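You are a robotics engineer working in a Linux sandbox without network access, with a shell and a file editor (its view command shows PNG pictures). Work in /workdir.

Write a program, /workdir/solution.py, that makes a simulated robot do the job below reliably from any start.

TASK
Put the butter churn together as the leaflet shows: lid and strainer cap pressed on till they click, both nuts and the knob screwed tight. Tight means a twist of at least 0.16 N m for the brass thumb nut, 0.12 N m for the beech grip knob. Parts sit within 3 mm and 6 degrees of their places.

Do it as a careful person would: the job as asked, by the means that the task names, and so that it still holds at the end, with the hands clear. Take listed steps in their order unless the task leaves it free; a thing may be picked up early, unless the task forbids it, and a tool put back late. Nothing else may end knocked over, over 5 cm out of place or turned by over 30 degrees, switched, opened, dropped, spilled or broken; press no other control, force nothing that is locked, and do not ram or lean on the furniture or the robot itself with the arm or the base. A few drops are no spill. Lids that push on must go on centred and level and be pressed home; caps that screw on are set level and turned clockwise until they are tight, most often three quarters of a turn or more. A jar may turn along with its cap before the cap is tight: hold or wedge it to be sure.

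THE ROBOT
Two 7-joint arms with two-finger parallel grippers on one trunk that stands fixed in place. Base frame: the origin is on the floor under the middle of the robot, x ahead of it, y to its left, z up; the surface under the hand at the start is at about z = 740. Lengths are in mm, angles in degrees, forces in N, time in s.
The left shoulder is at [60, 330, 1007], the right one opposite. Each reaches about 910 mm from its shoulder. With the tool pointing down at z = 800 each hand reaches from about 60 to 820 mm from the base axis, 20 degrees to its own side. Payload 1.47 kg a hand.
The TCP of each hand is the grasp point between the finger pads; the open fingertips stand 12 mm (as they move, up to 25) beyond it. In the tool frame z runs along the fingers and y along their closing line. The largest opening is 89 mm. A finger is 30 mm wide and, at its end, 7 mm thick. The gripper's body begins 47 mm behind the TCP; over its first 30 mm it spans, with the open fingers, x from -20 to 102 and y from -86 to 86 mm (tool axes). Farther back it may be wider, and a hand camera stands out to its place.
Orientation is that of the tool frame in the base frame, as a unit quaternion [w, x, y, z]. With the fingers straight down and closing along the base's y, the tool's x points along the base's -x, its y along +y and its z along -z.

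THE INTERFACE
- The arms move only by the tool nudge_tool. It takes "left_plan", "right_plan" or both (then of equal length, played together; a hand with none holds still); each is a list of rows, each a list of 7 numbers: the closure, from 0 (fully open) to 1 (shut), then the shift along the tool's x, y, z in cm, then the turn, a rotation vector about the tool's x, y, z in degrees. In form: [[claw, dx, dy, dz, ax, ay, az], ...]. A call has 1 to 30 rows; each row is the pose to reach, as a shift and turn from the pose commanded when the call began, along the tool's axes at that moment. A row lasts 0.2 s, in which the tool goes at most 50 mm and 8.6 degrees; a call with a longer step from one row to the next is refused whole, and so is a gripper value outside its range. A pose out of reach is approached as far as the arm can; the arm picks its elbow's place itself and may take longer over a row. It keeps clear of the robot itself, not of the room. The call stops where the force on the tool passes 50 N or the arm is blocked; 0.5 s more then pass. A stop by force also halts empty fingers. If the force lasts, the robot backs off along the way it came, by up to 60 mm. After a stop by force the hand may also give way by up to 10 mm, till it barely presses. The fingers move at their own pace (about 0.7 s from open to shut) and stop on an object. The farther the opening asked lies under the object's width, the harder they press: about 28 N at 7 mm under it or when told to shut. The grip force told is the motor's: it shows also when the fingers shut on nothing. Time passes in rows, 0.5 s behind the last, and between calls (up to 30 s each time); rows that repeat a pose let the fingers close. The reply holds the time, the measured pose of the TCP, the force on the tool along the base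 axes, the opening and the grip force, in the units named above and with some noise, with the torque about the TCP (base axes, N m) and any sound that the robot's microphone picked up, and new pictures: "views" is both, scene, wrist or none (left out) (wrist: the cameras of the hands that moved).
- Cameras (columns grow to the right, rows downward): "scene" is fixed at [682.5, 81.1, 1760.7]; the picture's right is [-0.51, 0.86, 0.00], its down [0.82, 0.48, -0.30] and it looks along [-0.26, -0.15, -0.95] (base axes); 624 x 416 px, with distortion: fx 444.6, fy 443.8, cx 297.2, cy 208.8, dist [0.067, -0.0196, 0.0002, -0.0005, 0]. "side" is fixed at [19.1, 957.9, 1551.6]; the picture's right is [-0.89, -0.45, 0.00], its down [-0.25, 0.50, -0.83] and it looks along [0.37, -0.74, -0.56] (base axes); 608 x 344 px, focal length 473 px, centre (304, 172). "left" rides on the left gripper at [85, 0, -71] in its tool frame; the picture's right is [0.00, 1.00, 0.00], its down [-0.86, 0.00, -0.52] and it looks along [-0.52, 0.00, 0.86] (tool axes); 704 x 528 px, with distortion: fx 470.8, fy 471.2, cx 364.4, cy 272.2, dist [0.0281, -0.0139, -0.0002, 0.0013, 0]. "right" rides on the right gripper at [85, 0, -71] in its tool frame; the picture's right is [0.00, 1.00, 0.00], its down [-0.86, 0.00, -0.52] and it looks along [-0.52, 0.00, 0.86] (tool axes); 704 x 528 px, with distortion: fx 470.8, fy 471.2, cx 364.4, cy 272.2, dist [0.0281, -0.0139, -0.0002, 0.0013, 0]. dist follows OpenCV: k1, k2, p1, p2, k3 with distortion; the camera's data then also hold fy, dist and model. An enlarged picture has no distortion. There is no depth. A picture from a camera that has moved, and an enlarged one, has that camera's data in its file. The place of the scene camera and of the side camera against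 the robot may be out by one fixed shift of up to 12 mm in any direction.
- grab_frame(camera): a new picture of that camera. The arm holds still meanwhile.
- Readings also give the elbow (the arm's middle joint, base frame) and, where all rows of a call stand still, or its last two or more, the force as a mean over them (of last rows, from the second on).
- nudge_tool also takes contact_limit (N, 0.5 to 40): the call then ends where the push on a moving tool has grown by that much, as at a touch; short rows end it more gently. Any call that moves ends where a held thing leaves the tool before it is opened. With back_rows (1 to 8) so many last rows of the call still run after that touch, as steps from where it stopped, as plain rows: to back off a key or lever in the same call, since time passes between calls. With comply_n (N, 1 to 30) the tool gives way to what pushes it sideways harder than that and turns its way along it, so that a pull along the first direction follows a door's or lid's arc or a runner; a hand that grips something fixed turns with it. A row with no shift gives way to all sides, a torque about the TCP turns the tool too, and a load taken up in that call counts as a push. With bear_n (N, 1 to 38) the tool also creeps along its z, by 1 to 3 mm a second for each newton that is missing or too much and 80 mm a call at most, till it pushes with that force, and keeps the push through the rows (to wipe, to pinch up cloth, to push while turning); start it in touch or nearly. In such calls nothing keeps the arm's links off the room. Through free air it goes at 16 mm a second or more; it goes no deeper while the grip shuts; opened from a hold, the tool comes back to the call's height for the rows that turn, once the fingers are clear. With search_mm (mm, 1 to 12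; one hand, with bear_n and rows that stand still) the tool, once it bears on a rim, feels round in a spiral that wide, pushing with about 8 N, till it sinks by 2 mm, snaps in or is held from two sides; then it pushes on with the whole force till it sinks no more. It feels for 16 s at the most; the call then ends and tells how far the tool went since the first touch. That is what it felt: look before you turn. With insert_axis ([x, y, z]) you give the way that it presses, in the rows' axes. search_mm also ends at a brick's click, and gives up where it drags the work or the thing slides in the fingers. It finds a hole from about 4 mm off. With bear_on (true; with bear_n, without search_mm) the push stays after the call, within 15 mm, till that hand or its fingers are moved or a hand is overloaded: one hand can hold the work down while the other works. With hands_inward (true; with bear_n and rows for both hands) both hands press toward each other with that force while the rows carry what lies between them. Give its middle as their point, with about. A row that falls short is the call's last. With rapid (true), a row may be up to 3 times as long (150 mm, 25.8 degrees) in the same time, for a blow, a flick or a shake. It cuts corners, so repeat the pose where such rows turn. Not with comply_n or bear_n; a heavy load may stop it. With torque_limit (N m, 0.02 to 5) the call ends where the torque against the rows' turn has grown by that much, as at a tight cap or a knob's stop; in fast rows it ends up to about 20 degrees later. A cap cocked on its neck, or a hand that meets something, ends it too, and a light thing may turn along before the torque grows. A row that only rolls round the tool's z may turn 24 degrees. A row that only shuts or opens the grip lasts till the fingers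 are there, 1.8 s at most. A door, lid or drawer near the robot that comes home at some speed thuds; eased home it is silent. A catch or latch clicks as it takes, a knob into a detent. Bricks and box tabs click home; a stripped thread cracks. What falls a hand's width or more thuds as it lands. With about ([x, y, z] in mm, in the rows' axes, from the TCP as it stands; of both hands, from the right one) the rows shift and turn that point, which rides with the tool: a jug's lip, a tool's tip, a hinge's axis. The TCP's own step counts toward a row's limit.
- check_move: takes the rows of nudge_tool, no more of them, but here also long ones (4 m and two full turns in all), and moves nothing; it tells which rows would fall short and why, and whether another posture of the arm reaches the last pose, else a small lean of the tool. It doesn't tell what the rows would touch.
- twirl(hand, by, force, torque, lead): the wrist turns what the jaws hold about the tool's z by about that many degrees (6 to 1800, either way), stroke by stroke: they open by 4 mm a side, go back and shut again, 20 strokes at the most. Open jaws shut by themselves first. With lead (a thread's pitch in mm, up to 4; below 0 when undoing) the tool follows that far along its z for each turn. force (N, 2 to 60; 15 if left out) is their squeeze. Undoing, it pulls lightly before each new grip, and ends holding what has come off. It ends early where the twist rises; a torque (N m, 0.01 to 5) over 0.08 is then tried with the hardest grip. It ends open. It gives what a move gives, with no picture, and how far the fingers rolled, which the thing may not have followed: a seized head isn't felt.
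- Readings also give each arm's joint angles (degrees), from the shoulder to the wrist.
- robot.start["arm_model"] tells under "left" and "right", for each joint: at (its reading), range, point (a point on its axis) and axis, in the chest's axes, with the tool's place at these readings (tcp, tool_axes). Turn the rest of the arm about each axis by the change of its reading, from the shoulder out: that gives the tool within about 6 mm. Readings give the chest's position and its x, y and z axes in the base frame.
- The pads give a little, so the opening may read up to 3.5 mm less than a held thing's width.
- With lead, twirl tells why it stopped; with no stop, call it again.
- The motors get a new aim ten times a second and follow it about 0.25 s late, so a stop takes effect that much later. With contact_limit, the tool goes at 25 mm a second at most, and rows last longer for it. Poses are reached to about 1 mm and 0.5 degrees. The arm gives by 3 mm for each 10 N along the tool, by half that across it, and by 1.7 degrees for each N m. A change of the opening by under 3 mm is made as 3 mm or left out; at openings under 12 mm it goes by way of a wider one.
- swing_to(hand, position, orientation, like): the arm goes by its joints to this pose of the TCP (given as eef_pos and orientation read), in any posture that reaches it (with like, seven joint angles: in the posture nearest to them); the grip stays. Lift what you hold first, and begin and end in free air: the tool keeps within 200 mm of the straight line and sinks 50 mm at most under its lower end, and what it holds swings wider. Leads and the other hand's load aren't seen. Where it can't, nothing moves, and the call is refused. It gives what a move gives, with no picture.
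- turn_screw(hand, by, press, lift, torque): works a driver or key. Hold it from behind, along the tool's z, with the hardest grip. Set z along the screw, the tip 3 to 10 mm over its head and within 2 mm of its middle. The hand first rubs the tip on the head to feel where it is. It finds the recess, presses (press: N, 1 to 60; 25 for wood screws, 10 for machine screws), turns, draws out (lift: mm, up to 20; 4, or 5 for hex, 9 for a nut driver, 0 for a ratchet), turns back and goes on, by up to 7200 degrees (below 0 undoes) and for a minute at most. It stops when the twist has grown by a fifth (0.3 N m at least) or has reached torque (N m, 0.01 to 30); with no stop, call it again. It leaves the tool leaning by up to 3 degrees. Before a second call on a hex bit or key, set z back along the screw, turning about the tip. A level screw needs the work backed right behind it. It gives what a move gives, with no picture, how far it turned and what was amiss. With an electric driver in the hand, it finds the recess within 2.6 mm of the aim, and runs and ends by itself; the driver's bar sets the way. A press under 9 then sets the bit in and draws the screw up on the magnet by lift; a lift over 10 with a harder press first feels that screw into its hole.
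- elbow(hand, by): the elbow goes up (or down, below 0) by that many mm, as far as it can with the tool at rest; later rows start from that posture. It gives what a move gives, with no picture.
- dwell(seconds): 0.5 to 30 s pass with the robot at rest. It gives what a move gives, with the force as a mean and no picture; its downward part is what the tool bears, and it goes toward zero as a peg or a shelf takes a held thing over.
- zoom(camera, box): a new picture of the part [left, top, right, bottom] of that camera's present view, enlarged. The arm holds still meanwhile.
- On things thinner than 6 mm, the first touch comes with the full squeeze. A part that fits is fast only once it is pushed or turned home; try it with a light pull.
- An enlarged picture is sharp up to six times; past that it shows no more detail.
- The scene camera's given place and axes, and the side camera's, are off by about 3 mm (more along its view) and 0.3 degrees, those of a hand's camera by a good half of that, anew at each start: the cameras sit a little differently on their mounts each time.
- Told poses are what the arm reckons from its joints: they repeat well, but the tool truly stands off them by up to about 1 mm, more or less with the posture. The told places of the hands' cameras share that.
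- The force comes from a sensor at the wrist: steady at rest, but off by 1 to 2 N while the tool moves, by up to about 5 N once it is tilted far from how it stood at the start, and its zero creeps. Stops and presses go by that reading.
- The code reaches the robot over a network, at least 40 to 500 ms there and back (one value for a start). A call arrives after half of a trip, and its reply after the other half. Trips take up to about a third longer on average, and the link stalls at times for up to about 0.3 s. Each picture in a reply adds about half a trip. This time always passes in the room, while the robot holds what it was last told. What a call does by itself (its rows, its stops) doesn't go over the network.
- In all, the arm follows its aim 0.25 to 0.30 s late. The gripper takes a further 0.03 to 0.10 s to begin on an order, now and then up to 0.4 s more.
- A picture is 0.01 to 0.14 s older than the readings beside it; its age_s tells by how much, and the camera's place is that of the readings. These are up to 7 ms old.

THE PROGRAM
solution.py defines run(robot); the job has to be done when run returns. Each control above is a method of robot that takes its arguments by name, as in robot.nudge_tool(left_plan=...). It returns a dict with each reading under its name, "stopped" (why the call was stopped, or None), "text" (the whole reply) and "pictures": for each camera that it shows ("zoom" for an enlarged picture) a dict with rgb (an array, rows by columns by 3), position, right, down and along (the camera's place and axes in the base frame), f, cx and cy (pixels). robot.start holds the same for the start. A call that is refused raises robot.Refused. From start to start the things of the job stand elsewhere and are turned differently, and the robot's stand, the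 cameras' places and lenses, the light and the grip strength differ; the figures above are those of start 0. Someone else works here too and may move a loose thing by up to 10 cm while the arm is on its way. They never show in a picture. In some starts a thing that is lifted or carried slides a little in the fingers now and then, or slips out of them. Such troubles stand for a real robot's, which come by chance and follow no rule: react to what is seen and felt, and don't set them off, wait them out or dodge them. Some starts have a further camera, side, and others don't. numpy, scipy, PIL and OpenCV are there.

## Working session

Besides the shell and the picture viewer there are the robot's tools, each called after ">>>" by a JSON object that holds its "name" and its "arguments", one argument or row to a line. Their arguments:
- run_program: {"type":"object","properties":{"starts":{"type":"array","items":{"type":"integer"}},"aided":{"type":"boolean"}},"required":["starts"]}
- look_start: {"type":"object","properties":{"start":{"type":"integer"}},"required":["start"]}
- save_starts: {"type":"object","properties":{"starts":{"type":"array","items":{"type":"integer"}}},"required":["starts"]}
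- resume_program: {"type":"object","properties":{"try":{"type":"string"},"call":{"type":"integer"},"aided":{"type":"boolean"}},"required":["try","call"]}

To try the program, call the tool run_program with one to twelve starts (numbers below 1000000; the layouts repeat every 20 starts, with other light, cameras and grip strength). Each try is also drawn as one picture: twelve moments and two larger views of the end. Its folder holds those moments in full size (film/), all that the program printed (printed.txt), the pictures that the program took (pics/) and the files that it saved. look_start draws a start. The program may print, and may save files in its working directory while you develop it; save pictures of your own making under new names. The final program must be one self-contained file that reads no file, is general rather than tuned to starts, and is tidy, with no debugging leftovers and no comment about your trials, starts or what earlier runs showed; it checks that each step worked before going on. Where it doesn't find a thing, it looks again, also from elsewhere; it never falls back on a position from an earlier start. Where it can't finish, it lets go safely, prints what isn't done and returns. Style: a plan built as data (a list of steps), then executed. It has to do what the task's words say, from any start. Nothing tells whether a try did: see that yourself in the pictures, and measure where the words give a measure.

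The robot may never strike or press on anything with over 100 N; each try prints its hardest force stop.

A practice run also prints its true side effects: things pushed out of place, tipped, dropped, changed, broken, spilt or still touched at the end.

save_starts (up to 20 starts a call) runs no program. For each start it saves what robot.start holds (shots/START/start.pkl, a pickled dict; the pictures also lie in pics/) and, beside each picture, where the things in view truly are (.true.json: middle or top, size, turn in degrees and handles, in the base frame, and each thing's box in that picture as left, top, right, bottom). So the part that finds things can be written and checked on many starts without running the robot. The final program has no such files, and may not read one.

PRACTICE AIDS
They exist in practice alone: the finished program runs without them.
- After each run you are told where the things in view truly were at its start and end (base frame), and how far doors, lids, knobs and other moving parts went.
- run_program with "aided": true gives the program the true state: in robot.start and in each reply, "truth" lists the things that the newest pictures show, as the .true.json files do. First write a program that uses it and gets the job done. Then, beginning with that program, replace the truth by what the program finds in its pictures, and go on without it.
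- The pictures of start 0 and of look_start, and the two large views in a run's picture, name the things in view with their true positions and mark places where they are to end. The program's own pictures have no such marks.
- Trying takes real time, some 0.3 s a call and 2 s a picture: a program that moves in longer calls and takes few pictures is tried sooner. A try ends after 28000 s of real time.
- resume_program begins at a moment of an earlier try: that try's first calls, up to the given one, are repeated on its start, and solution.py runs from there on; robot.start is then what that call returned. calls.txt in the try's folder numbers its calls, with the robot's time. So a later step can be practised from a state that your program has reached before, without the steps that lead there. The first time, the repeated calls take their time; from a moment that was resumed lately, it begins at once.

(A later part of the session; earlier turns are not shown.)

```bash
cd /workdir; ./lg 059_start208 260 | awk '/STEP put_on \(.dasher/{p=1} /STEP put_on \(.lid/{p=0} p' | grep -v "found [^d]" | sed 's/ F \[.*w / w /; s/ J .*//' | cut -c1-190 | head -40; ./lg 059_start208 260 | grep -E "SLIP|knob" | cut -c1-130 | awk '{k=$3 $4; if(seen[k]++<3) print}' | head -20
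```

```text
 36 73 STEP put_on ('dasher',)
 36 73 choose dasher tilt 0 [18.0] [430.1 228.1 893.8 162.1 0. ]
 40 82 sight dasher 0.74 [430.8 227.2 745.8 82.2 0. ] 
 40 82 choose dasher tilt 0 [18.0] [430.8 227.2 893.8 162.2 0. ]
 43 88 sight dasher 0.68 [430.7 227.3 747.1 82.1 0. ] 
 44 90 took dasher w 10.1 drawn [0. 0. 0.]
 49 99 grip dasher 0.45 d [0. 0.2 3.3] [-0.2 0. -0.1] at [0.6 -0. 23.8] SLID w 9.7 F 28.2 [476.9 32.5 899.9 91.7 0.2] 
 50 99 sight jar 0.41 [477.9 32.1 740.1 1.3 0. ] 
 53 113 left ['contact_limit'] touch[] [478.2 32.1 900. 171.3 -0.4] w 9.7
 54 113 grip dasher 0.34 d [-0.4 -0.1 1.8] [0.1 -2.6 -0. ] at [0.6 0.2 27.1] SLID w 9.7 F 28.1 [472.2 33.4 748. 90.8 2.8] 
 54 113 miss ('dasher', ([-5.6, 1.3, -0.1]))
 55 116 lower_onto ('dasher', False, 'off', ([-6.3, 2.1, 45. ]), ([477.6, 33.2, 944.8, 171.2, -0.4]), ([0.3, 0.2, -1.5]))
 57 118 grip dasher 0.37 d [0.9 -0. -5.8] [-0. 3.2 -0. ] at [0.2 0.1 28.8] SLID w 9.7 F 27.8 [485. 30.3 908.9 91.3 3.1] 
 58 118 sight jar 0.42 [477.7 32.1 739.7 1.4 0. ] 
 61 132 left ['contact_limit'] touch[] [477.7 32.4 899.4 171.7 -0.7] w 9.7
 62 132 grip dasher 0.34 d [-0.3 -0.2 5.2] [0.1 -3. -0. ] at [1.1 0.1 23. ] SLID w 9.7 F 28.0 [472.4 32.9 748.6 91.2 2.8] 
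 62 132 miss ('dasher', ([-5.3, 0.8, 0.9]))
 63 135 lower_onto ('dasher', False, 'off', ([-6.3, 1. , 45. ]), ([477.3, 32.5, 943.8, 171.6, -0.7]), ([0.1, 0.2, -1.4]))
 63 135 PRINT Trouble: the dasher does not go onto its seat.
 75 150 STEP put_on ('dasher',)
 79 163 grip dasher 0.41 d [0.5 0.1 0.4] [-0.3 2.4 -0.1] at [0.8 -0.1 28.2] SLID w 9.7 F 27.6 [480.9 29.2 903. 92. 2.3] 
 83 181 left ['contact_limit'] touch[] [475.9 33.4 899.7 172.2 0.4] w 9.7
 99 194 sight jar 0.42 [477.2 32.2 739.9 2. 0. ] 
 100 194 sight dasher 0.77 [477.2 31.9 746.9 4.6 0.4] 
 34 60 found knob 0.80 [585.2 320.9 740.3 1.7 0. ] 
 74 150 found knob 0.82 [584.8 320.7 740.4 2. 0. ] 
 95 194 found knob 0.86 [586.6 320.1 740.6 2. 0. ] 
 209 414 SLIP crank wheel [619.2 -183.8 1058.7 -59.1 0.1] nudge_tool
 383 795 SLIP second nut [484.9 -353.2 799.1 -150.8 -0. ] nudge_tool
 541 1138 STEP put_on ('knob',)
 541 1138 choose knob tilt 0 [18.0] [586.6 320.1 796.2 152. 0. ]
 546 1149 MISS knob 0.05 [580.7 313.9 740.6 1.9 0. ] 
 554 1160 none knob 0.22 [619.3 318.3 740. 0.2 0. ] 
 555 1160 none knob 0.22 [626. 322.7 740. -0.1 0. ] 
 556 1160 none knob 0.14 [714.9 -248.4 740. 0. 0. ] 
 602 1225 PRINT Trouble: the knob is not found.
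 609 1238 MISS knob 0.11 [489.8 65.5 894.8 -87.7 0.3] 
 610 1238 STEP put_on ('knob',)
 610 1238 choose knob tilt 80 [18.0] [633.8 325.5 770.1 11.4 -25. ]
 614 1256 choose knob tilt 80 [18.0] [631.3 326.9 769.9 11.3 -25. ]
 617 1265 took knob w 29.5 drawn [0. 0. 0.]
 634 1305 sight knob 0.74 [620.2 339.5 741.2 -88.7 0. ] 
 635 1308 took knob w 29.5 drawn [0. 0. 0.]
 640 1317 grip knob 0.78 d [0.2 0.1 0.3] [-0.1 0.1 0. ] at [-0.1 0. 24.1] w 29.5 F 28.2 [490.4 65.6 945.1 -57.5 0.2] 
```

```bash
cd /workdir; ls; wc -l src/*; cat build.sh
```

```text
__pycache__
ba.json
ba.py
ba_run.py
build.sh
dev.py
ed.py
exp21.py
exp22.py
inj.sh
lg
lib0.py
lr
mont.py
pics
pk.py
proto0.py
runs
shots
solution.py
src
src_v1
src_v2
src_v3
src_v4
src_v5
start0
t2.py
tab.py
tr
vt.py
   58 src/a_head.py
  111 src/b_shape.py
   84 src/c_models.py
  201 src/d_vision.py
  269 src/e_hand.py
  379 src/f_parts.py
  481 src/g_job.py
  116 src/z_dev.py
 1699 total
#!/bin/bash
# usage: build.sh [dev|fast [runs/NNN_startS/state_CCCC.pkl]]
cd /workdir
cat src/[a-y]_*.py > solution.py
if [ -n "$1" ]; then
  if [ "$1" = fast ]; then echo "_FAST=True"; else echo "_FAST=False"; fi >> solution.py
  if [ -n "$2" ]; then python3 -c "print('import pickle as _p; _STATE=_p.loads(%r)'%open('$2','rb').read())"; else echo "_STATE=None"; fi >> solution.py
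  cat src/z_dev.py >> solution.py
fi
python3 -m py_compile solution.py
```

```bash
cd /workdir; cat src/a_head.py src/b_shape.py src/c_models.py src/d_vision.py
```

```text
"""Puts the butter churn together in the order of its leaflet.

Parts are found by fitting their outlines to the pictures of the hand cameras. Lengths are
in mm and angles in degrees. A pose is a 4 x 4 matrix; a part's own frame has its origin in
the middle of its foot and z up.
"""
import math
from dataclasses import dataclass
from itertools import product

import cv2
import numpy as np
from scipy.spatial import ConvexHull
from scipy.spatial.transform import Rotation

# ---------------------------------------------------------------- poses


def turned(axis, angle):
    pose = np.eye(4)
    pose[:3, :3] = Rotation.from_euler(axis, angle, degrees=True).as_matrix()
    return pose


def frame(x=0.0, y=0.0, z=0.0, yaw=0.0):
    pose = turned('z', yaw)
    pose[:3, 3] = x, y, z
    return pose


def apply(pose, points):
    return np.asarray(points, float) @ pose[:3, :3].T + pose[:3, 3]


def yaw_of(pose):
    return math.degrees(math.atan2(pose[1, 0], pose[0, 0]))


def heading_of(pose):
    """Where the top of a tilted thing points to; for a level thing, its yaw."""
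    return math.degrees(math.atan2(pose[1, 2], pose[0, 2])) if abs(pose[2, 2]) < 0.9 else yaw_of(pose)


def tilt_of(pose):
    return math.degrees(math.atan2(norm(pose[:2, 2]), pose[2, 2]))


def turn_of(pose):
    return Rotation.from_matrix(pose[:3, :3]).as_rotvec(degrees=True)


def wrap(angle, period=360.0):
    return (angle + period / 2) % period - period / 2


inverse = np.linalg.inv
norm = np.linalg.norm

# ---------------------------------------------------------------- shapes


def circle(radius, z, at=(0, 0), sides=48):
    angles = np.arange(sides) * 2 * math.pi / sides
    radius *= 2 / (1 + math.cos(math.pi / sides))
    return np.stack([at[0] + radius * np.cos(angles), at[1] + radius * np.sin(angles),
                     np.full(sides, float(z))], axis=1)


def lathe(*profile, at=(0, 0), sides=32):
    """The corners of a round solid, from (radius, z) pairs."""
    return np.vstack([circle(radius, z, at, sides) for radius, z in profile])


def rectangle(xs, ys, z):
    return np.array([(xs[0], ys[0], z), (xs[1], ys[0], z), (xs[1], ys[1], z), (xs[0], ys[1], z)], float)


def block(xs, ys, zs):
    return np.vstack([rectangle(xs, ys, z) for z in zs])


def square(side, z):
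    return rectangle((-side / 2, side / 2), (-side / 2, side / 2), z)


def teeth(zs, first=0):
    """The corners of each of the pinion's twelve teeth."""
    tooth = [(x, y, z) for z in zs for x, y in ((9.6, -1.62), (12.45, -0.87), (12.45, 0.87), (9.6, 1.62))]
    return [apply(turned('z', angle), tooth) for angle in np.arange(first, 360, 30)]


class Shape:
    """Convex solids, seen by their silhouettes, and closed lines drawn on them.

    Cores only hide what lies behind them. The shape looks the same after a turn by period
    about its z (0: after any turn). It is recognised where that share of its outline shows.
    """

    def __init__(self, solids=(), lines=(), cores=(), period=0, share=0.5, clear=False):
        self.period, self.share, self.clear = period, share, clear
        self.pieces = [*solids, *cores]
        planes, self.firsts, ends, faces, owners = [], [], [], [], []
        for index, corners in enumerate(self.pieces):
            hull = ConvexHull(corners)
            own, face = np.unique(hull.equations.round(5), axis=0, return_inverse=True)
            face = face.ravel() + sum(map(len, planes))
            self.firsts.append(face.min())
            planes.append(own)
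            for facet, neighbours in enumerate(hull.neighbors if index < len(solids) else ()):
                for opposite, other in enumerate(neighbours):
                    if face[facet] < face[other]:
                        ends.append(corners[np.delete(hull.simplices[facet], opposite)])
                        faces.append((face[facet], face[other]))
                        owners.append(index)
        for line in lines:
            line = line + (0, 0, 0.1)
            ends += list(np.stack([line, np.roll(line, 1, axis=0)], axis=1))
            faces += [(0, 0)] * len(line)
            owners += [-1] * len(line)
        self.planes = np.vstack(planes)
        self.ends, self.faces, self.owners = np.array(ends), np.array(faces), np.array(owners)
        self.corners = np.vstack([*self.pieces, *lines])
        self.middle = np.array([0, 0, (self.corners[:, 2].min() + self.corners[:, 2].max()) / 2])

    def distance(self, pose, points, floor=-math.inf):
        """How near the nearest of the points comes, at the least, to the pieces that rise over the floor."""
        heights = apply(inverse(pose), points) @ self.planes[:, :3].T + self.planes[:, 3]
        rising = [apply(pose, corners)[:, 2].max() > floor for corners in self.pieces]
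        return np.maximum.reduceat(heights, self.firsts, axis=1)[:, rising].min(initial=math.inf)

    def radius(self, pose):
        """How far the shape spreads from the plumb line through its middle."""
        return norm(((self.corners - self.middle) @ pose[:2, :3].T), axis=1).max()

    def period_at(self, pose):
        """After which turn about the plumb line the shape looks the same."""
        return self.period if abs(pose[2, 2]) > 0.97 else 360

    def hides(self, eye, points, owners=None):
        """Which points lie behind the shape, as seen from the eye (all in its own frame)."""
        if self.clear or not len(points):
            return np.zeros(len(points), bool)
        slope = (points - eye) @ self.planes[:, :3].T
        along = -(self.planes[:, :3] @ eye + self.planes[:, 3]) / np.where(slope == 0, 1e-9, slope)
        enter = np.maximum.reduceat(np.where(slope < 0, along, -np.inf), self.firsts, axis=1)
        leave = np.minimum.reduceat(np.where(slope < 0, np.inf, along), self.firsts, axis=1)
        hit = (enter < leave + 1e-4) & (enter < 1 + 1e-4) & (leave > 0)
        if owners is not None:
            hit &= np.arange(len(self.firsts)) != owners[:, None]
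        return hit.any(axis=1)

    def outline(self, pose, view, count, others=()):
        """Points spread evenly over the visible edges, and the edges' directions there."""
        eye = apply(inverse(pose), view.eye)
        front = self.planes[:, :3] @ eye + self.planes[:, 3] > 0
        shown = (front[self.faces[:, 0]] != front[self.faces[:, 1]]) | (self.owners < 0)
        start, run = self.ends[shown, 0], self.ends[shown, 1] - self.ends[shown, 0]
        length = norm(np.cross(run, start - eye), axis=1) / ((start - eye) ** 2).sum(axis=1)
        marks = (np.arange(count) + 0.5) / count * length.sum()
        edge = np.searchsorted(length.cumsum(), marks)
        points = start[edge] + run[edge] * (1 - (length.cumsum()[edge] - marks) / length[edge])[:, None]
        seen = ~self.hides(eye, points, self.owners[shown][edge])
        points, run = apply(pose, points[seen]), run[edge][seen] @ pose[:3, :3].T
        for shape, place in others:
            back = inverse(place)
            seen = ~shape.hides(apply(back, view.eye), apply(back, points))
            points, run = points[seen], run[seen]
        return points, run / norm(run, axis=1)[:, None]


STUDS = ((53.1, -24), (53.1, 24))
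KNOB_STUD = (-34, 12)
STRAINER = (-14.1, -35.2)

JAR = Shape(
    [lathe((57.7, 5), (57.7, 112), sides=48)],
    [circle(50.4, 138.2), circle(48, 141.6), circle(54.9, 5.9), circle(10.8, 27.2), circle(5.1, 27.2)],
    [lathe((57.7, 112), (50.4, 142))],
    share=0.2, clear=True)
DASHER = Shape(
    [block((-37.5, 37.5), (-3, 3), (26.5, 92.7)), block((-3, 3), (-37.5, 37.5), (26.5, 92.7)),
     lathe((8.5, 24.6), (8.5, 114), (7.5, 115)), lathe((5, 115), (5, 142.6)),
     np.vstack([square(7.07, 142.6), square(7.07, 160.3), square(3.9, 163.5)])],
    period=90, share=0.3)
LID = Shape(
    [lathe((53, 0), (53, 14.8), (52, 15.8), sides=64), lathe((13.1, 15.8), (13.1, 19.5)),
     lathe((7.65, 15.8), (7.65, 24), (6.85, 24.8), at=STRAINER),
     lathe((3, 15.8), (3, 28), (2.3, 29), at=KNOB_STUD, sides=16),
     block((40.2, 66), (6.4, 35.2), (59.3, 70.4)), block((40.2, 66), (-35.2, -6.4), (59.3, 70.4)),
     np.vstack([rectangle((40.2, 66), (-35.2, 35.2), 59.3), rectangle((40.2, 66), (-11, 11), 40.2)]),
     *[lathe((3, 70.4), (3, 90.7), (2.3, 91.7), at=stud, sides=16) for stud in STUDS]],
    [circle(5.2, 19.5)],
    [block((37, 54), (-12, 12), (15.8, 40.2))],
    period=360, share=0.35)
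WASHER = Shape([lathe((11.52, 0.85), (11.52, 2.76), (10.8, 3.05))], [circle(6.25, 3.05), circle(5.54, 2.3)])
PINION = Shape([], [np.vstack(teeth([15.8])), square(7.8, 15.8)], [lathe((8.5, 0), (8.5, 15.8))], period=90)
WHEEL = Shape(
    [lathe((40.07, 4.4), (40.07, 9.2), sides=64), lathe((9, 9.2), (9, 24), (7, 26)),
     lathe((5, 26), (5, 54.5)), lathe((6.5, 54.5), (9, 57.4), (9, 66.2)),
     np.vstack([block((0, 0), (-8.2, 8.2), (60.1, 64.3)), block((52, 52), (-7.1, 7.1), (60.1, 64.3))]),
     lathe((7.1, 60.1), (6.9, 65.6), (11.4, 93), (11.3, 100.4), (11, 107.4), at=(52, 0))],
    [circle(30.8, 9.2)],
    period=360, share=0.4)
BAR = Shape(
    [block((-13, 13), (-35, 35), (0.7, 10)), lathe((6, 10), (6, 17.3), (4.2, 19.2))],
    [circle(3.65, 10, (0, -24), 24), circle(3.65, 10, (0, 24), 24)],
    period=180)
NUT = Shape([], [circle(10.5, 17.3), circle(3.32, 17.3, sides=24)],
            [lathe((8.3, 0), (8.3, 5)), lathe((11.2, 5), (11.2, 16))])
CAP = Shape([lathe((11.53, 0), (11.53, 14.8), (11.25, 15.7))])
KNOB = Shape([lathe((9.24, 21), (14.95, 35.8), (14.95, 47.6), (13.6, 50.5), (6, 55)), lathe((9, 0), (9.2, 21))])
LYING_PINIONS = [Shape(teeth([0, 15.8], first), cores=[lathe((9.9, 0), (9.9, 15.8))]) for first in (0, 7.5, 15, 22.5)]
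LYING_NUT = Shape([lathe((7.8, 0), (8.3, 0.5), (8.3, 5)), lathe((10.5, 5), (11.3, 6), (11.3, 16.3), (10.5, 17.2))])
UPTURNED_NUT = Shape([], [circle(7.8, -0.2), circle(3.9, -0.2, sides=24), circle(10.6, 4.8)], NUT.pieces)
OPEN_CAP = Shape(CAP.pieces, [circle(8.1, -0.2)])
BLOCK = Shape([block((-39.7, 39.7), (-39.7, 39.7), (0.5, 25.7))], period=90, share=0.4)
REST = Shape([block((-24.8, 24.8), (-19.8, 19.8), (0.5, 5.7)), block((-3.8, 3.8), (-19.8, 19.8), (5.7, 13.7))],
             period=180, share=0.4)
LEAFLET = Shape([np.vstack([rectangle((-210, 210), (-96, 96), 0), rectangle((-210, 210), (30, 32), 265)])],
                [rectangle((-210, 210), (-96, -96), 0)], period=360, share=0.2)
FROM_AFAR = {PINION: NUT, **dict.fromkeys(LYING_PINIONS, CAP)}


def tip_reach(opening):
    """How far the fingertips stand beyond the TCP."""
    return float(np.interp(opening, [8, 16, 26, 36, 50, 70, 88.8], [25, 25.1, 24.9, 24.2, 22.7, 18.5, 12.2]))


def finger_shape(opening):
    """Both fingers at this opening, in the tool's frame."""
    tip, solids, cores = tip_reach(opening) + 0.4, [], []
    for side in (-1, 1):
        face, plate, back = (side * (opening / 2 + depth) for depth in (-0.26, 3.17, 9.1))
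        solids.append(np.vstack([block((-13.6, 13.6), (plate, back), (tip - 32, tip)),
                                 block((-13.45, 13.45), (face, face), (tip - 32, tip - 2.55))]))
        cores += [block((-14, 14), (plate, back + 3 * side), (tip - 32, tip - 11.5)),
                  block((-15, 15), (face - side, back + 12 * side), (tip - 70, tip - 31))]
    return Shape(solids, cores=cores, period=360, share=0.5)


def hand_points(opening, hollow=False):
    """Points that fill the room which the hand needs; if hollow, not the gap between its fingers."""
    tip, points = tip_reach(opening), []
    for xs, across, zs, step in (((-14, 14), opening / 2 + 12, (tip - 40, tip), 6),
                                 ((-20, 20), opening / 2 + 24, (-36, tip - 40), 10), ((-22, 22), 65, (-200, -36), 14),
                                 ((20, 102), 26, (-200, -48), 14), ((-48, 48), 48, (-200, -80), 14)):
        marks = [np.linspace(low, high, math.ceil((high - low) / step) + 1)
                 for low, high in (xs, (-across, across), zs)]
        points.append(np.stack(np.meshgrid(*marks), axis=-1).reshape(-1, 3))
    if hollow:
        points[0] = points[0][np.abs(points[0][:, 1]) > opening / 2 - 1]
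    return np.vstack(points)

# ---------------------------------------------------------------- vision


class View:
    """A picture without distortion, as a field of edges.

    Each pixel holds the squared colour gradient as a complex number, so that an edge counts
    the same whichever of its sides is the brighter.
    """

    COLOURS = np.array([[0.33, 0.33, 0.33], [1.2, -1.2, 0], [0, 1.2, -1.2]], np.float32)

    def __init__(self, picture):
        self.eye = np.array(picture['position'], float)
        axes = np.array([picture['right'], picture['down'], picture['along']], float)
        self.focal = picture['f']
        lens = np.array([[self.focal, 0, picture['cx']],
                         [0, picture.get('fy') or self.focal, picture['cy']], [0, 0, 1]])
        self.matrix = lens @ axes
        rgb = np.asarray(picture['rgb'], np.float32)
        if picture.get('dist') is not None:
            maps = cv2.initUndistortRectifyMap(lens, np.array(picture['dist'], float), None, lens,
                                               rgb.shape[1::-1], cv2.CV_32FC1)
            rgb = cv2.remap(rgb, *maps, cv2.INTER_LINEAR, borderMode=cv2.BORDER_REPLICATE)
        self.rgb = rgb
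        self.size = np.array(rgb.shape[1::-1])
        self.colours = np.log(rgb + 25) @ self.COLOURS.T
        self.fields = {}

    def mask(self, things, floor):
        """0 where these things are seen to rise over the floor, else 1."""
        mask = np.ones(self.size[::-1], np.float32)
        for corners in (apply(pose, piece) for shape, pose in things for piece in shape.pieces):
            if corners[:, 2].max() > floor:
                hull = cv2.convexHull(self.project(corners).clip(-1e4, 1e4).astype(np.int32))
                cv2.fillConvexPoly(mask, hull, 0)
                cv2.polylines(mask, [hull], True, 0, 7)
        return mask

    def field(self, blur):
        """The edges at this blur (px), and the level at which one stands out from the grain."""
        blur = round(max(blur, 0.8), 1)
        if blur not in self.fields:
            soft = cv2.GaussianBlur(self.colours, (0, 0), blur)
            gradient = cv2.Sobel(soft, -1, 1, 0) + 1j * cv2.Sobel(soft, -1, 0, 1)
            edges = ((gradient * blur / 3.2) ** 2).sum(axis=2).astype(np.complex64)
            self.fields[blur] = edges, 6 * np.median(np.abs(edges)) + 0.04 ** 2
        return self.fields[blur]

    def project(self, points):
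        image = (np.asarray(points) - self.eye) @ self.matrix.T
        return image[..., :2] / np.maximum(image[..., 2:], 1.0)

    def scale(self, point):
        """Pixels for each mm at this point."""
        return self.focal / ((point - self.eye) @ self.matrix[2])

    def shows(self, pixels, border=3):
        return ((pixels > border) & (pixels < self.size - 1 - border)).all(axis=-1)

    def edge_points(self, shape, pose, count, others):
        """The shape's outline in the picture: points, their pixels and the normals there."""
        points, runs = shape.outline(pose, self, count, others)
        pixels = self.project(points)
        runs = self.project(points + 0.1 * runs) - pixels
        return points, pixels, runs[:, ::-1] * (1, -1) / (norm(runs, axis=1)[:, None] + 1e-9)

    def extent(self, shape, pose, others=()):
        """A measure for the length of the outline that is to be seen."""
        pixels = self.edge_points(shape, pose, 2000, others)[1]
        return len(np.unique(pixels[self.shows(pixels)] // 4, axis=0)) + 1

    def match(self, pixels, normals, reach, scale):
        """For each pixel the signed way to the likeliest edge along its normal, and its strength."""
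        edges, grain = self.field(min(2.5, max(0.2 * scale, reach / 10)))
        steps = np.arange(-math.ceil(2 * reach) - 1, math.ceil(2 * reach) + 2)
        probes = (pixels[:, None] + steps[:, None] * normals[:, None]).astype(np.float32)
        found = cv2.remap(edges.view(np.float32).reshape(*edges.shape, 2), probes, None, cv2.INTER_LINEAR)
        found = found[..., 0] + 1j * found[..., 1]
        across = (found * (normals[:, :1] - 1j * normals[:, 1:]) ** 2).real
        before, here, after = across[:, :-2], across[:, 1:-1], across[:, 2:]
        peak = (here > before) & (here >= after) & (here > 0)
        ways = steps[1:-1] + 0.5 * (after - before) / np.where(peak, 2 * here - before - after, np.inf)
        strength = peak * here / (np.abs(found[:, 1:-1]) + grain)
        best = (strength * np.abs(here) ** 0.15 * np.exp(-0.5 * (ways / reach) ** 2)).argmax(axis=1)
        rows = np.arange(len(pixels))
        return ways[rows, best], strength[rows, best]


def moved(pose, pivot, change):
    """The pose after a shift (mm) and a turn (degrees) in the pivot's frame."""
    step = np.eye(4)
    step[:3, :3] = Rotation.from_rotvec(change[3:], degrees=True).as_matrix()
    step[:3, 3] = change[:3]
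    return pivot @ step @ inverse(pivot) @ pose


def fit(shape, pose, views, slack, others=(), pivot=None, reach=2.5):
    """Moves the pose till the shape's outline lies on the pictures' edges.

    slack says how far it is expected to shift and turn along the six ways of the pivot's
    frame. Gives the pose and the share of the outline that was found there.
    """
    pivot = pose if pivot is None else pivot
    slack, change, score = np.array(slack, float), np.zeros(6), 0.0
    for reach in np.geomspace(reach, 0.3, 7):
        now = moved(pose, pivot, change)
        probes = [moved(pose, pivot, change + 0.01 * way) @ inverse(now) for way in np.diag(slack)]
        found, total = [], 0
        for view in views:
            points, pixels, normals = view.edge_points(shape, now, 500, others)
            total += len(points)
            inside = view.shows(pixels)
            if inside.sum() < 12:
                continue
            points, pixels, normals = points[inside], pixels[inside], normals[inside]
            scale = view.scale(points.mean(axis=0))
            spread = max(reach * scale, 1.2)
            ways, strength = view.match(pixels, normals, spread, scale)
            slopes = [((view.project(apply(probe, points)) - pixels) * normals).sum(axis=1) * 100
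                      for probe in probes]
            found.append(np.column_stack([np.transpose(slopes) / spread, ways / spread, strength]))
        if not found:
            return pose, 0.0
        found = np.vstack(found)
        slopes, misses, strength = found[:, :6], found[:, 6], found[:, 7]
        step, so_far = np.zeros(6), change / np.maximum(slack, 1e-9)
        for width in (1.5, 0.8, 0.5, 0.5):
            weight = 0.3 * strength / (1 + ((misses - slopes @ step) / width) ** 2) ** 2
            step = np.linalg.solve(slopes.T * weight @ slopes + np.eye(6), slopes.T * weight @ misses - so_far)
        change = change + step * slack
        score = (strength * np.exp(-0.5 * (misses - slopes @ step) ** 2)).sum() / max(len(found), 0.7 * total, 100)
    return moved(pose, pivot, change), float(score)


def grid(*spans, step):
    """Shifts along three axes, up to the given span each."""
    marks = [np.arange(-(span // step), span // step + 1) * step for span in spans]
    return np.stack(np.meshgrid(*marks), axis=-1).reshape(-1, 3)


def search(shape, view, poses, shifts, step, others=(), keep=3, mask=1):
    """Tries each pose with each shift. Gives the few distinct ones that fit the edges best."""
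    edges, grain = view.field(0.7 * step * view.scale(apply(poses[len(poses) // 2], shape.middle)))
    edges = np.pad(mask * edges / (np.abs(edges) + grain), 1)
    shifted = (shifts @ view.matrix.T).T.astype(np.float32)[:, :, None]
    hits = []
    for pose in poses:
        points, _, normals = view.edge_points(shape, pose, 120, others)
        if len(points) < 15:
            continue
        image = ((points - view.eye) @ view.matrix.T).T.astype(np.float32)[:, None] + shifted
        columns, rows = (np.clip(image[k] / np.maximum(image[2], 1) + 1.5, 0, view.size[k] + 1).astype(int)
                         for k in (0, 1))
        scores = (edges[rows, columns] @ (normals[:, 0] - 1j * normals[:, 1]) ** 2).real / len(points)
        hits += [(scores[k], pose, shifts[k]) for k in np.argsort(-scores)[:30]]
    best, marks = [], shape.corners[::max(1, len(shape.corners) // 12)]
    for _, pose, shift in sorted(hits, key=lambda hit: -hit[0]):
        pose = frame(*shift) @ pose
        if all(norm(apply(pose, marks) - apply(other, marks), axis=1).max() > 3 * step for other in best):
            best.append(pose)
            if len(best) == keep:
                break
    return best


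def scan(shape, view, poses, spans, keep, mask):
    """The likeliest of these poses, shifted by up to the spans (mm, level) and 45 mm more."""
    step = float(np.clip(shape.radius(poses[0]) / 10, 2, 5))
    half = step * round(45 / step)
    cells = grid(*spans, 0, step=2 * half)
    cells = cells[view.shows(view.project(cells + apply(poses[0], shape.middle)), -1.3 * half)]
    poses = [frame(*cell) @ pose for cell in cells for pose in poses]
    return search(shape, view, poses, grid(half, half, 0, step=step), step, (), keep, mask) if poses else []


def recognise(shape, views, guess, spans, turn, slack, others):
    """Seeks the shape within these spans (mm) and this turn about the plumb line of the guess.

    Gives the fits that were found. From some sides little shows how a thing is turned, so
    where only a small turn is expected, a fit without one counts for more.
    """
    def refined(pose, reach):
        return fit(shape, pose, views, slack, others, frame(*apply(pose, shape.middle)), reach)

    radius, pivot = shape.radius(guess), frame(*apply(guess, shape.middle))
    step = float(np.clip(radius / 25, 0.6, 4))
    turn = min(turn, shape.period_at(guess) / 2)
    yaws = np.linspace(-turn, turn, 2 * math.ceil(math.radians(turn) * radius / (2 * step)) + 1)
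    poses = [moved(guess, pivot, (0, 0, 0, 0, 0, yaw)) for yaw in yaws]
    fits = [refined(pose, 2 * step) for pose in search(shape, views[0], poses, grid(*spans, step=step), step, others)]
    if fits and 0 < turn < 10:
        best = max(fits, key=lambda found: found[1])[0]
        pose, score = refined(frame(*(best - guess)[:3, 3]) @ guess, 1.2)
        fits.append((pose, score + 0.05))
    return [*fits, refined(guess, 1.5)]


def best_fit(shape, fits):
    pose, score = max(fits, key=lambda found: found[1], default=(None, 0))
    return pose if score > shape.share else None
```

```bash
cd /workdir; cat src/e_hand.py
```

```text
# ---------------------------------------------------------------- hands

DOWN = np.diag([-1.0, 1, -1, 1])
FULL_OPENING = 89.0
TABLE = 740.0
TRAVEL = 1085.0  # at this height of the TCP the hand and any load pass over everything
ROLL_LIMIT = 150.0
AXES = 'right', 'down', 'along'
ARM_LENGTH, WRIST_BACK, WRIST_ASIDE = 638.0, 247.0, 76.0


class Trouble(Exception):
    """Something did not go as it should."""


def tool_pose(stance):
    """A stance is x, y, z of the TCP, the hand's yaw, and its lean about the closing line."""
    return frame(*stance[:4]) @ turned('y', stance[4]) @ DOWN


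def stance_of(pose, near_yaw):
    yaw = near_yaw + wrap(math.degrees(math.atan2(-pose[0, 1], pose[1, 1])) - near_yaw)
    rest = frame(yaw=-yaw) @ pose @ DOWN
    return np.array([*pose[:3, 3], yaw, math.degrees(math.atan2(rest[0, 2], rest[2, 2]))])


def raised(stance, by):
    return stance + (0, 0, by, 0, 0)


def withdrawn(stance, by):
    return stance_of(tool_pose(stance) @ frame(z=-by), stance[3])


class Hand:
    def __init__(self, robot, side, readings):
        self.robot, self.side, self.readings = robot, side, readings
        self.outward = 1 if side == 'left' else -1
        self.easy_yaw = 160.0 * self.outward
        self.aim_opening(self.opening)
        self.drift, self.camera_fix = np.eye(4), np.eye(4)
        self.yaw_offset = yaw_of(self.pose @ DOWN) + self.roll
        self.mount = self.lens = self.lens_pose = None
        self.load = self.grasp = self.grip = None
        self.held_width, self.carry_height = 0.0, TRAVEL
        self.clicks = 0

    # What the hand reads

    def reading(self, name):
        return np.array(self.readings[f'{self.side}_{name}'], float)

    @property
    def opening(self):
        return float(self.reading('gripper_width'))

    @property
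    def roll(self):
        """The wrist's angle; it grows as the hand turns clockwise, seen from behind."""
        return -self.outward * self.reading('joint angles')[6]

    @property
    def contorted(self):
        """Whether the elbow has swung out or the wrist has flipped over."""
        joints = self.reading('joint angles')
        return abs(joints[2]) > 40 or joints[5] < 0

    @property
    def read_pose(self):
        pose = frame(*self.reading('eef_pos'))
        pose[:3, :3] = Rotation.from_quat(np.roll(self.reading('orientation'), -1)).as_matrix()
        return pose

    @property
    def pose(self):
        """The tool's pose as read, less the drift of that reading against the camera's place."""
        pose = self.read_pose
        pose[:3, :3] = self.drift[:3, :3] @ pose[:3, :3]
        pose[:3, 3] += self.drift[:3, 3]
        return pose

    @property
    def stance(self):
        return stance_of(self.pose, self.yaw_offset - self.roll)

    @property
    def lost_load(self):
        return self.load is not None and self.opening < self.held_width / 2

    def reaches(self, stance):
        pose = tool_pose(stance)
        way = apply(pose, (0, 0, -WRIST_BACK)) - (60, 330 * self.outward, 1007)
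        along, across = way @ pose[:3, 2], norm(np.cross(way, pose[:3, 2]))
        return math.hypot(along, across - WRIST_ASIDE) < ARM_LENGTH and abs(stance[3] - self.easy_yaw) < 165

    def over(self, stance):
        """The stance at the height for travel, or as near to that as the arm reaches."""
        height = self.carry_height if self.load else TRAVEL
        higher = (raised(stance, by) for by in np.arange(height - stance[2], 0, -5))
        return next(filter(self.reaches, higher), stance)

    # Moves

    def call(self, control, **arguments):
        try:
            reply = getattr(self.robot, control)(**arguments)
        except self.robot.Refused as refusal:
            raise Trouble(f'{control} was refused: {refusal}') from None
        self.readings.update(reply)
        self.clicks += any(line.startswith('heard') and ('snap' in line or 'click' in line)
                           for line in reply['text'].splitlines())
        return reply

    def play(self, rows, **options):
        """Plays rows of shifts (mm) and turns. Gives why they were stopped, if they were."""
        plan = [[self.closure, *(float(v) / 10 for v in row[:3]), *map(float, row[3:])] for row in rows]
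        stopped = self.call('nudge_tool', **{f'{self.side}_plan': plan}, **options)['stopped']
        if stopped and 'held thing' in stopped:
            if self.load:
                raise Trouble(f'the {self.load.name} slipped out of the fingers')
            return None
        return stopped

    def go(self, goal, pace=40.0, **options):
        """Goes straight to the stance, by pace mm a row. Gives why it was stopped, if it was."""
        way = goal - self.stance
        count = max(1, math.ceil(max(norm(way[:3]) / pace, norm(way[3:]) / 7.8)))
        path = np.linspace(goal - way, goal, count + 1)[1:]
        for leg in np.array_split(path, math.ceil(max(count / 28, norm(way[3:]) / 160))):
            askew = turn_of(inverse(self.pose) @ tool_pose(self.stance))
            if norm(askew) > 3:
                self.play([[0, 0, 0, *askew * share] for share in np.linspace(0, 1, 8)])
            steps = inverse(self.pose) @ np.array([tool_pose(stance) for stance in (*leg, leg[-1], leg[-1])])
            stopped = self.play([[*step[:3, 3], *turn_of(step)] for step in steps], **options)
            if stopped:
                return stopped
            if np.abs(self.stance - leg[-1]).max() > 8:
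                nearer = norm(goal - self.stance) < norm(way) - 5
                return self.go(goal, pace, **options) if nearer else 'the pose is out of reach'
        return None

    def move(self, goal, pace=40.0):
        stopped = self.go(goal, pace)
        if stopped:
            raise Trouble(f'the {self.side} hand was stopped: {stopped}')

    def touches(self, goal, pace=5.0, force=4):
        """Goes to the stance gently, and tells whether it met something on the way."""
        stopped = self.go(goal, pace, contact_limit=force)
        if stopped and 'reach' in stopped:
            raise Trouble(f'the {self.side} hand was stopped: {stopped}')
        return bool(stopped)

    def approach(self, goal):
        if self.touches(goal) and norm((self.stance - goal)[:3]) > 4:
            raise Trouble(f'something is in the way of the {self.side} hand')

    def back_off(self, distance):
        """Draws the hand back along its fingers, or else up; the arm may still be pressing at first."""
        goal = withdrawn(self.stance, distance)
        if not self.reaches(goal):
            goal = raised(self.stance, distance)
        self.play([[0, 0, -4 * row, 0, 0, 0] for row in (1, 2, 3, 3)])
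        self.move(goal, pace=12)

    def lift(self, by):
        """Lifts the load gently. If it is caught it is let go, lest it take something along."""
        part = self.load
        if self.touches(raised(self.stance, by), pace=10, force=9):
            self.release()
            part.lose()
            raise Trouble(f'the {part.name} is caught')

    def rise(self):
        top = self.over(self.stance)
        if top[2] - self.stance[2] > 60:
            if self.load:
                self.lift(30)
            else:
                self.move(raised(self.stance, 30), pace=10)
        if top[2] - self.stance[2] > 5:
            self.move(top)

    def travel(self, goal):
        """Goes to a stance in free air, over the top of everything."""
        if norm((goal - self.stance)[[0, 1, 3, 4]]) > 25:
            self.rise()
            if self.go(self.over(goal)):
                self.swing(self.over(goal))
        self.move(goal)

    def look_out(self, lookout):
        self.travel(np.array(lookout) * (1, self.outward, 1, self.outward, 1))

    def swing(self, goal):
        """Goes to the stance by the arm's joints, ending with the elbow up and in."""
        orientation = np.roll(Rotation.from_matrix(tool_pose(goal)[:3, :3]).as_quat(), 1)
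        like = [40, -20, -10, 115, 0, 85, self.outward * (goal[3] - self.yaw_offset)]
        self.call('swing_to', hand=self.side, position=goal[:3].tolist(), orientation=orientation.tolist(), like=like)

    def park(self):
        home = np.array([390, 340 * self.outward, TRAVEL, self.easy_yaw, 0])
        self.travel(home)
        if self.contorted:
            self.swing(home)

    def aim_opening(self, opening):
        """The fingers go to this opening during the next move."""
        self.closure = float(np.clip(1 - opening / FULL_OPENING, 0, 1))

    def set_opening(self, opening):
        self.aim_opening(opening)
        self.play([[0] * 6] * 2)

    def release(self):
        """Lets go, and draws the fingers back till they are well clear of the load."""
        depth = tip_reach(self.opening) - apply(self.grip, self.load.shape.corners)[:, 2].min()
        self.load = None
        self.set_opening(self.opening + 9)
        self.back_off(depth + 30)

    def twist(self, angle, pace, **options):
        count = math.ceil(abs(angle) / pace)
        return self.play([[0] * 5 + [angle * (row + 1) / count] for row in range(count)], **options)

    # Pictures

    def view(self, picture):
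        camera = frame(*picture['position'])
        camera[:3, :3] = Rotation.from_matrix(np.transpose([picture[axis] for axis in AXES])).as_matrix()
        if self.mount is None:
            self.mount = inverse(self.pose) @ camera
        tool, read = camera @ inverse(self.mount), self.read_pose
        self.drift = tool @ inverse(read)
        self.drift[:3, 3] = tool[:3, 3] - read[:3, 3]
        camera = tool @ self.camera_fix @ self.mount
        return View({**picture, **dict(zip(AXES, camera[:3, :3].T)), 'position': camera[:3, 3]})

    def overview(self):
        view = self.view(self.call('grab_frame', camera=self.side)['pictures'][self.side])
        self.lens, self.lens_pose = view, self.pose
        return view

    def close_up(self, shape, pose, margin):
        """An enlarged picture of the shape at this pose, and of margin mm around it."""
        corners = apply(self.lens_pose @ inverse(self.pose) @ pose, shape.corners)
        pixels, size = self.lens.project(corners), self.lens.size
        margin *= abs(self.lens.scale(corners.mean(axis=0)))
        low, high = np.clip([pixels.min(axis=0) - margin, pixels.max(axis=0) + margin], 0, size)
        half = size / 2 * max(*(high - low) / size, 1 / 6)
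        middle = np.clip((low + high) / 2, half, size - half)
        box = np.round([*(middle - half), *(middle + half)]).astype(int).tolist()
        return self.view(self.call('zoom', camera=self.side, box=box)['pictures']['zoom'])

    def in_the_way(self):
        """The fingers and what they hold, as they stand in the camera's view."""
        load = [(self.load.shape, self.pose @ self.grip)] if self.load else []
        return [(finger_shape(self.opening), self.pose), *load]

    def calibrate(self):
        """Finds how the camera truly sits on the hand, from where it sees the open fingers."""
        view, fingers = self.overview(), finger_shape(self.opening)
        guesses = search(fingers, view, [self.pose], grid(7, 7, 8, step=0.8), 0.8)
        seen = best_fit(fingers, [fit(fingers, guess, [view], (3, 3, 3, 0.2, 0.2, 0.2), reach=1.2)
                                  for guess in guesses])
        if seen is not None:
            self.camera_fix = inverse(seen) @ self.pose @ self.camera_fix
        return seen is not None
```

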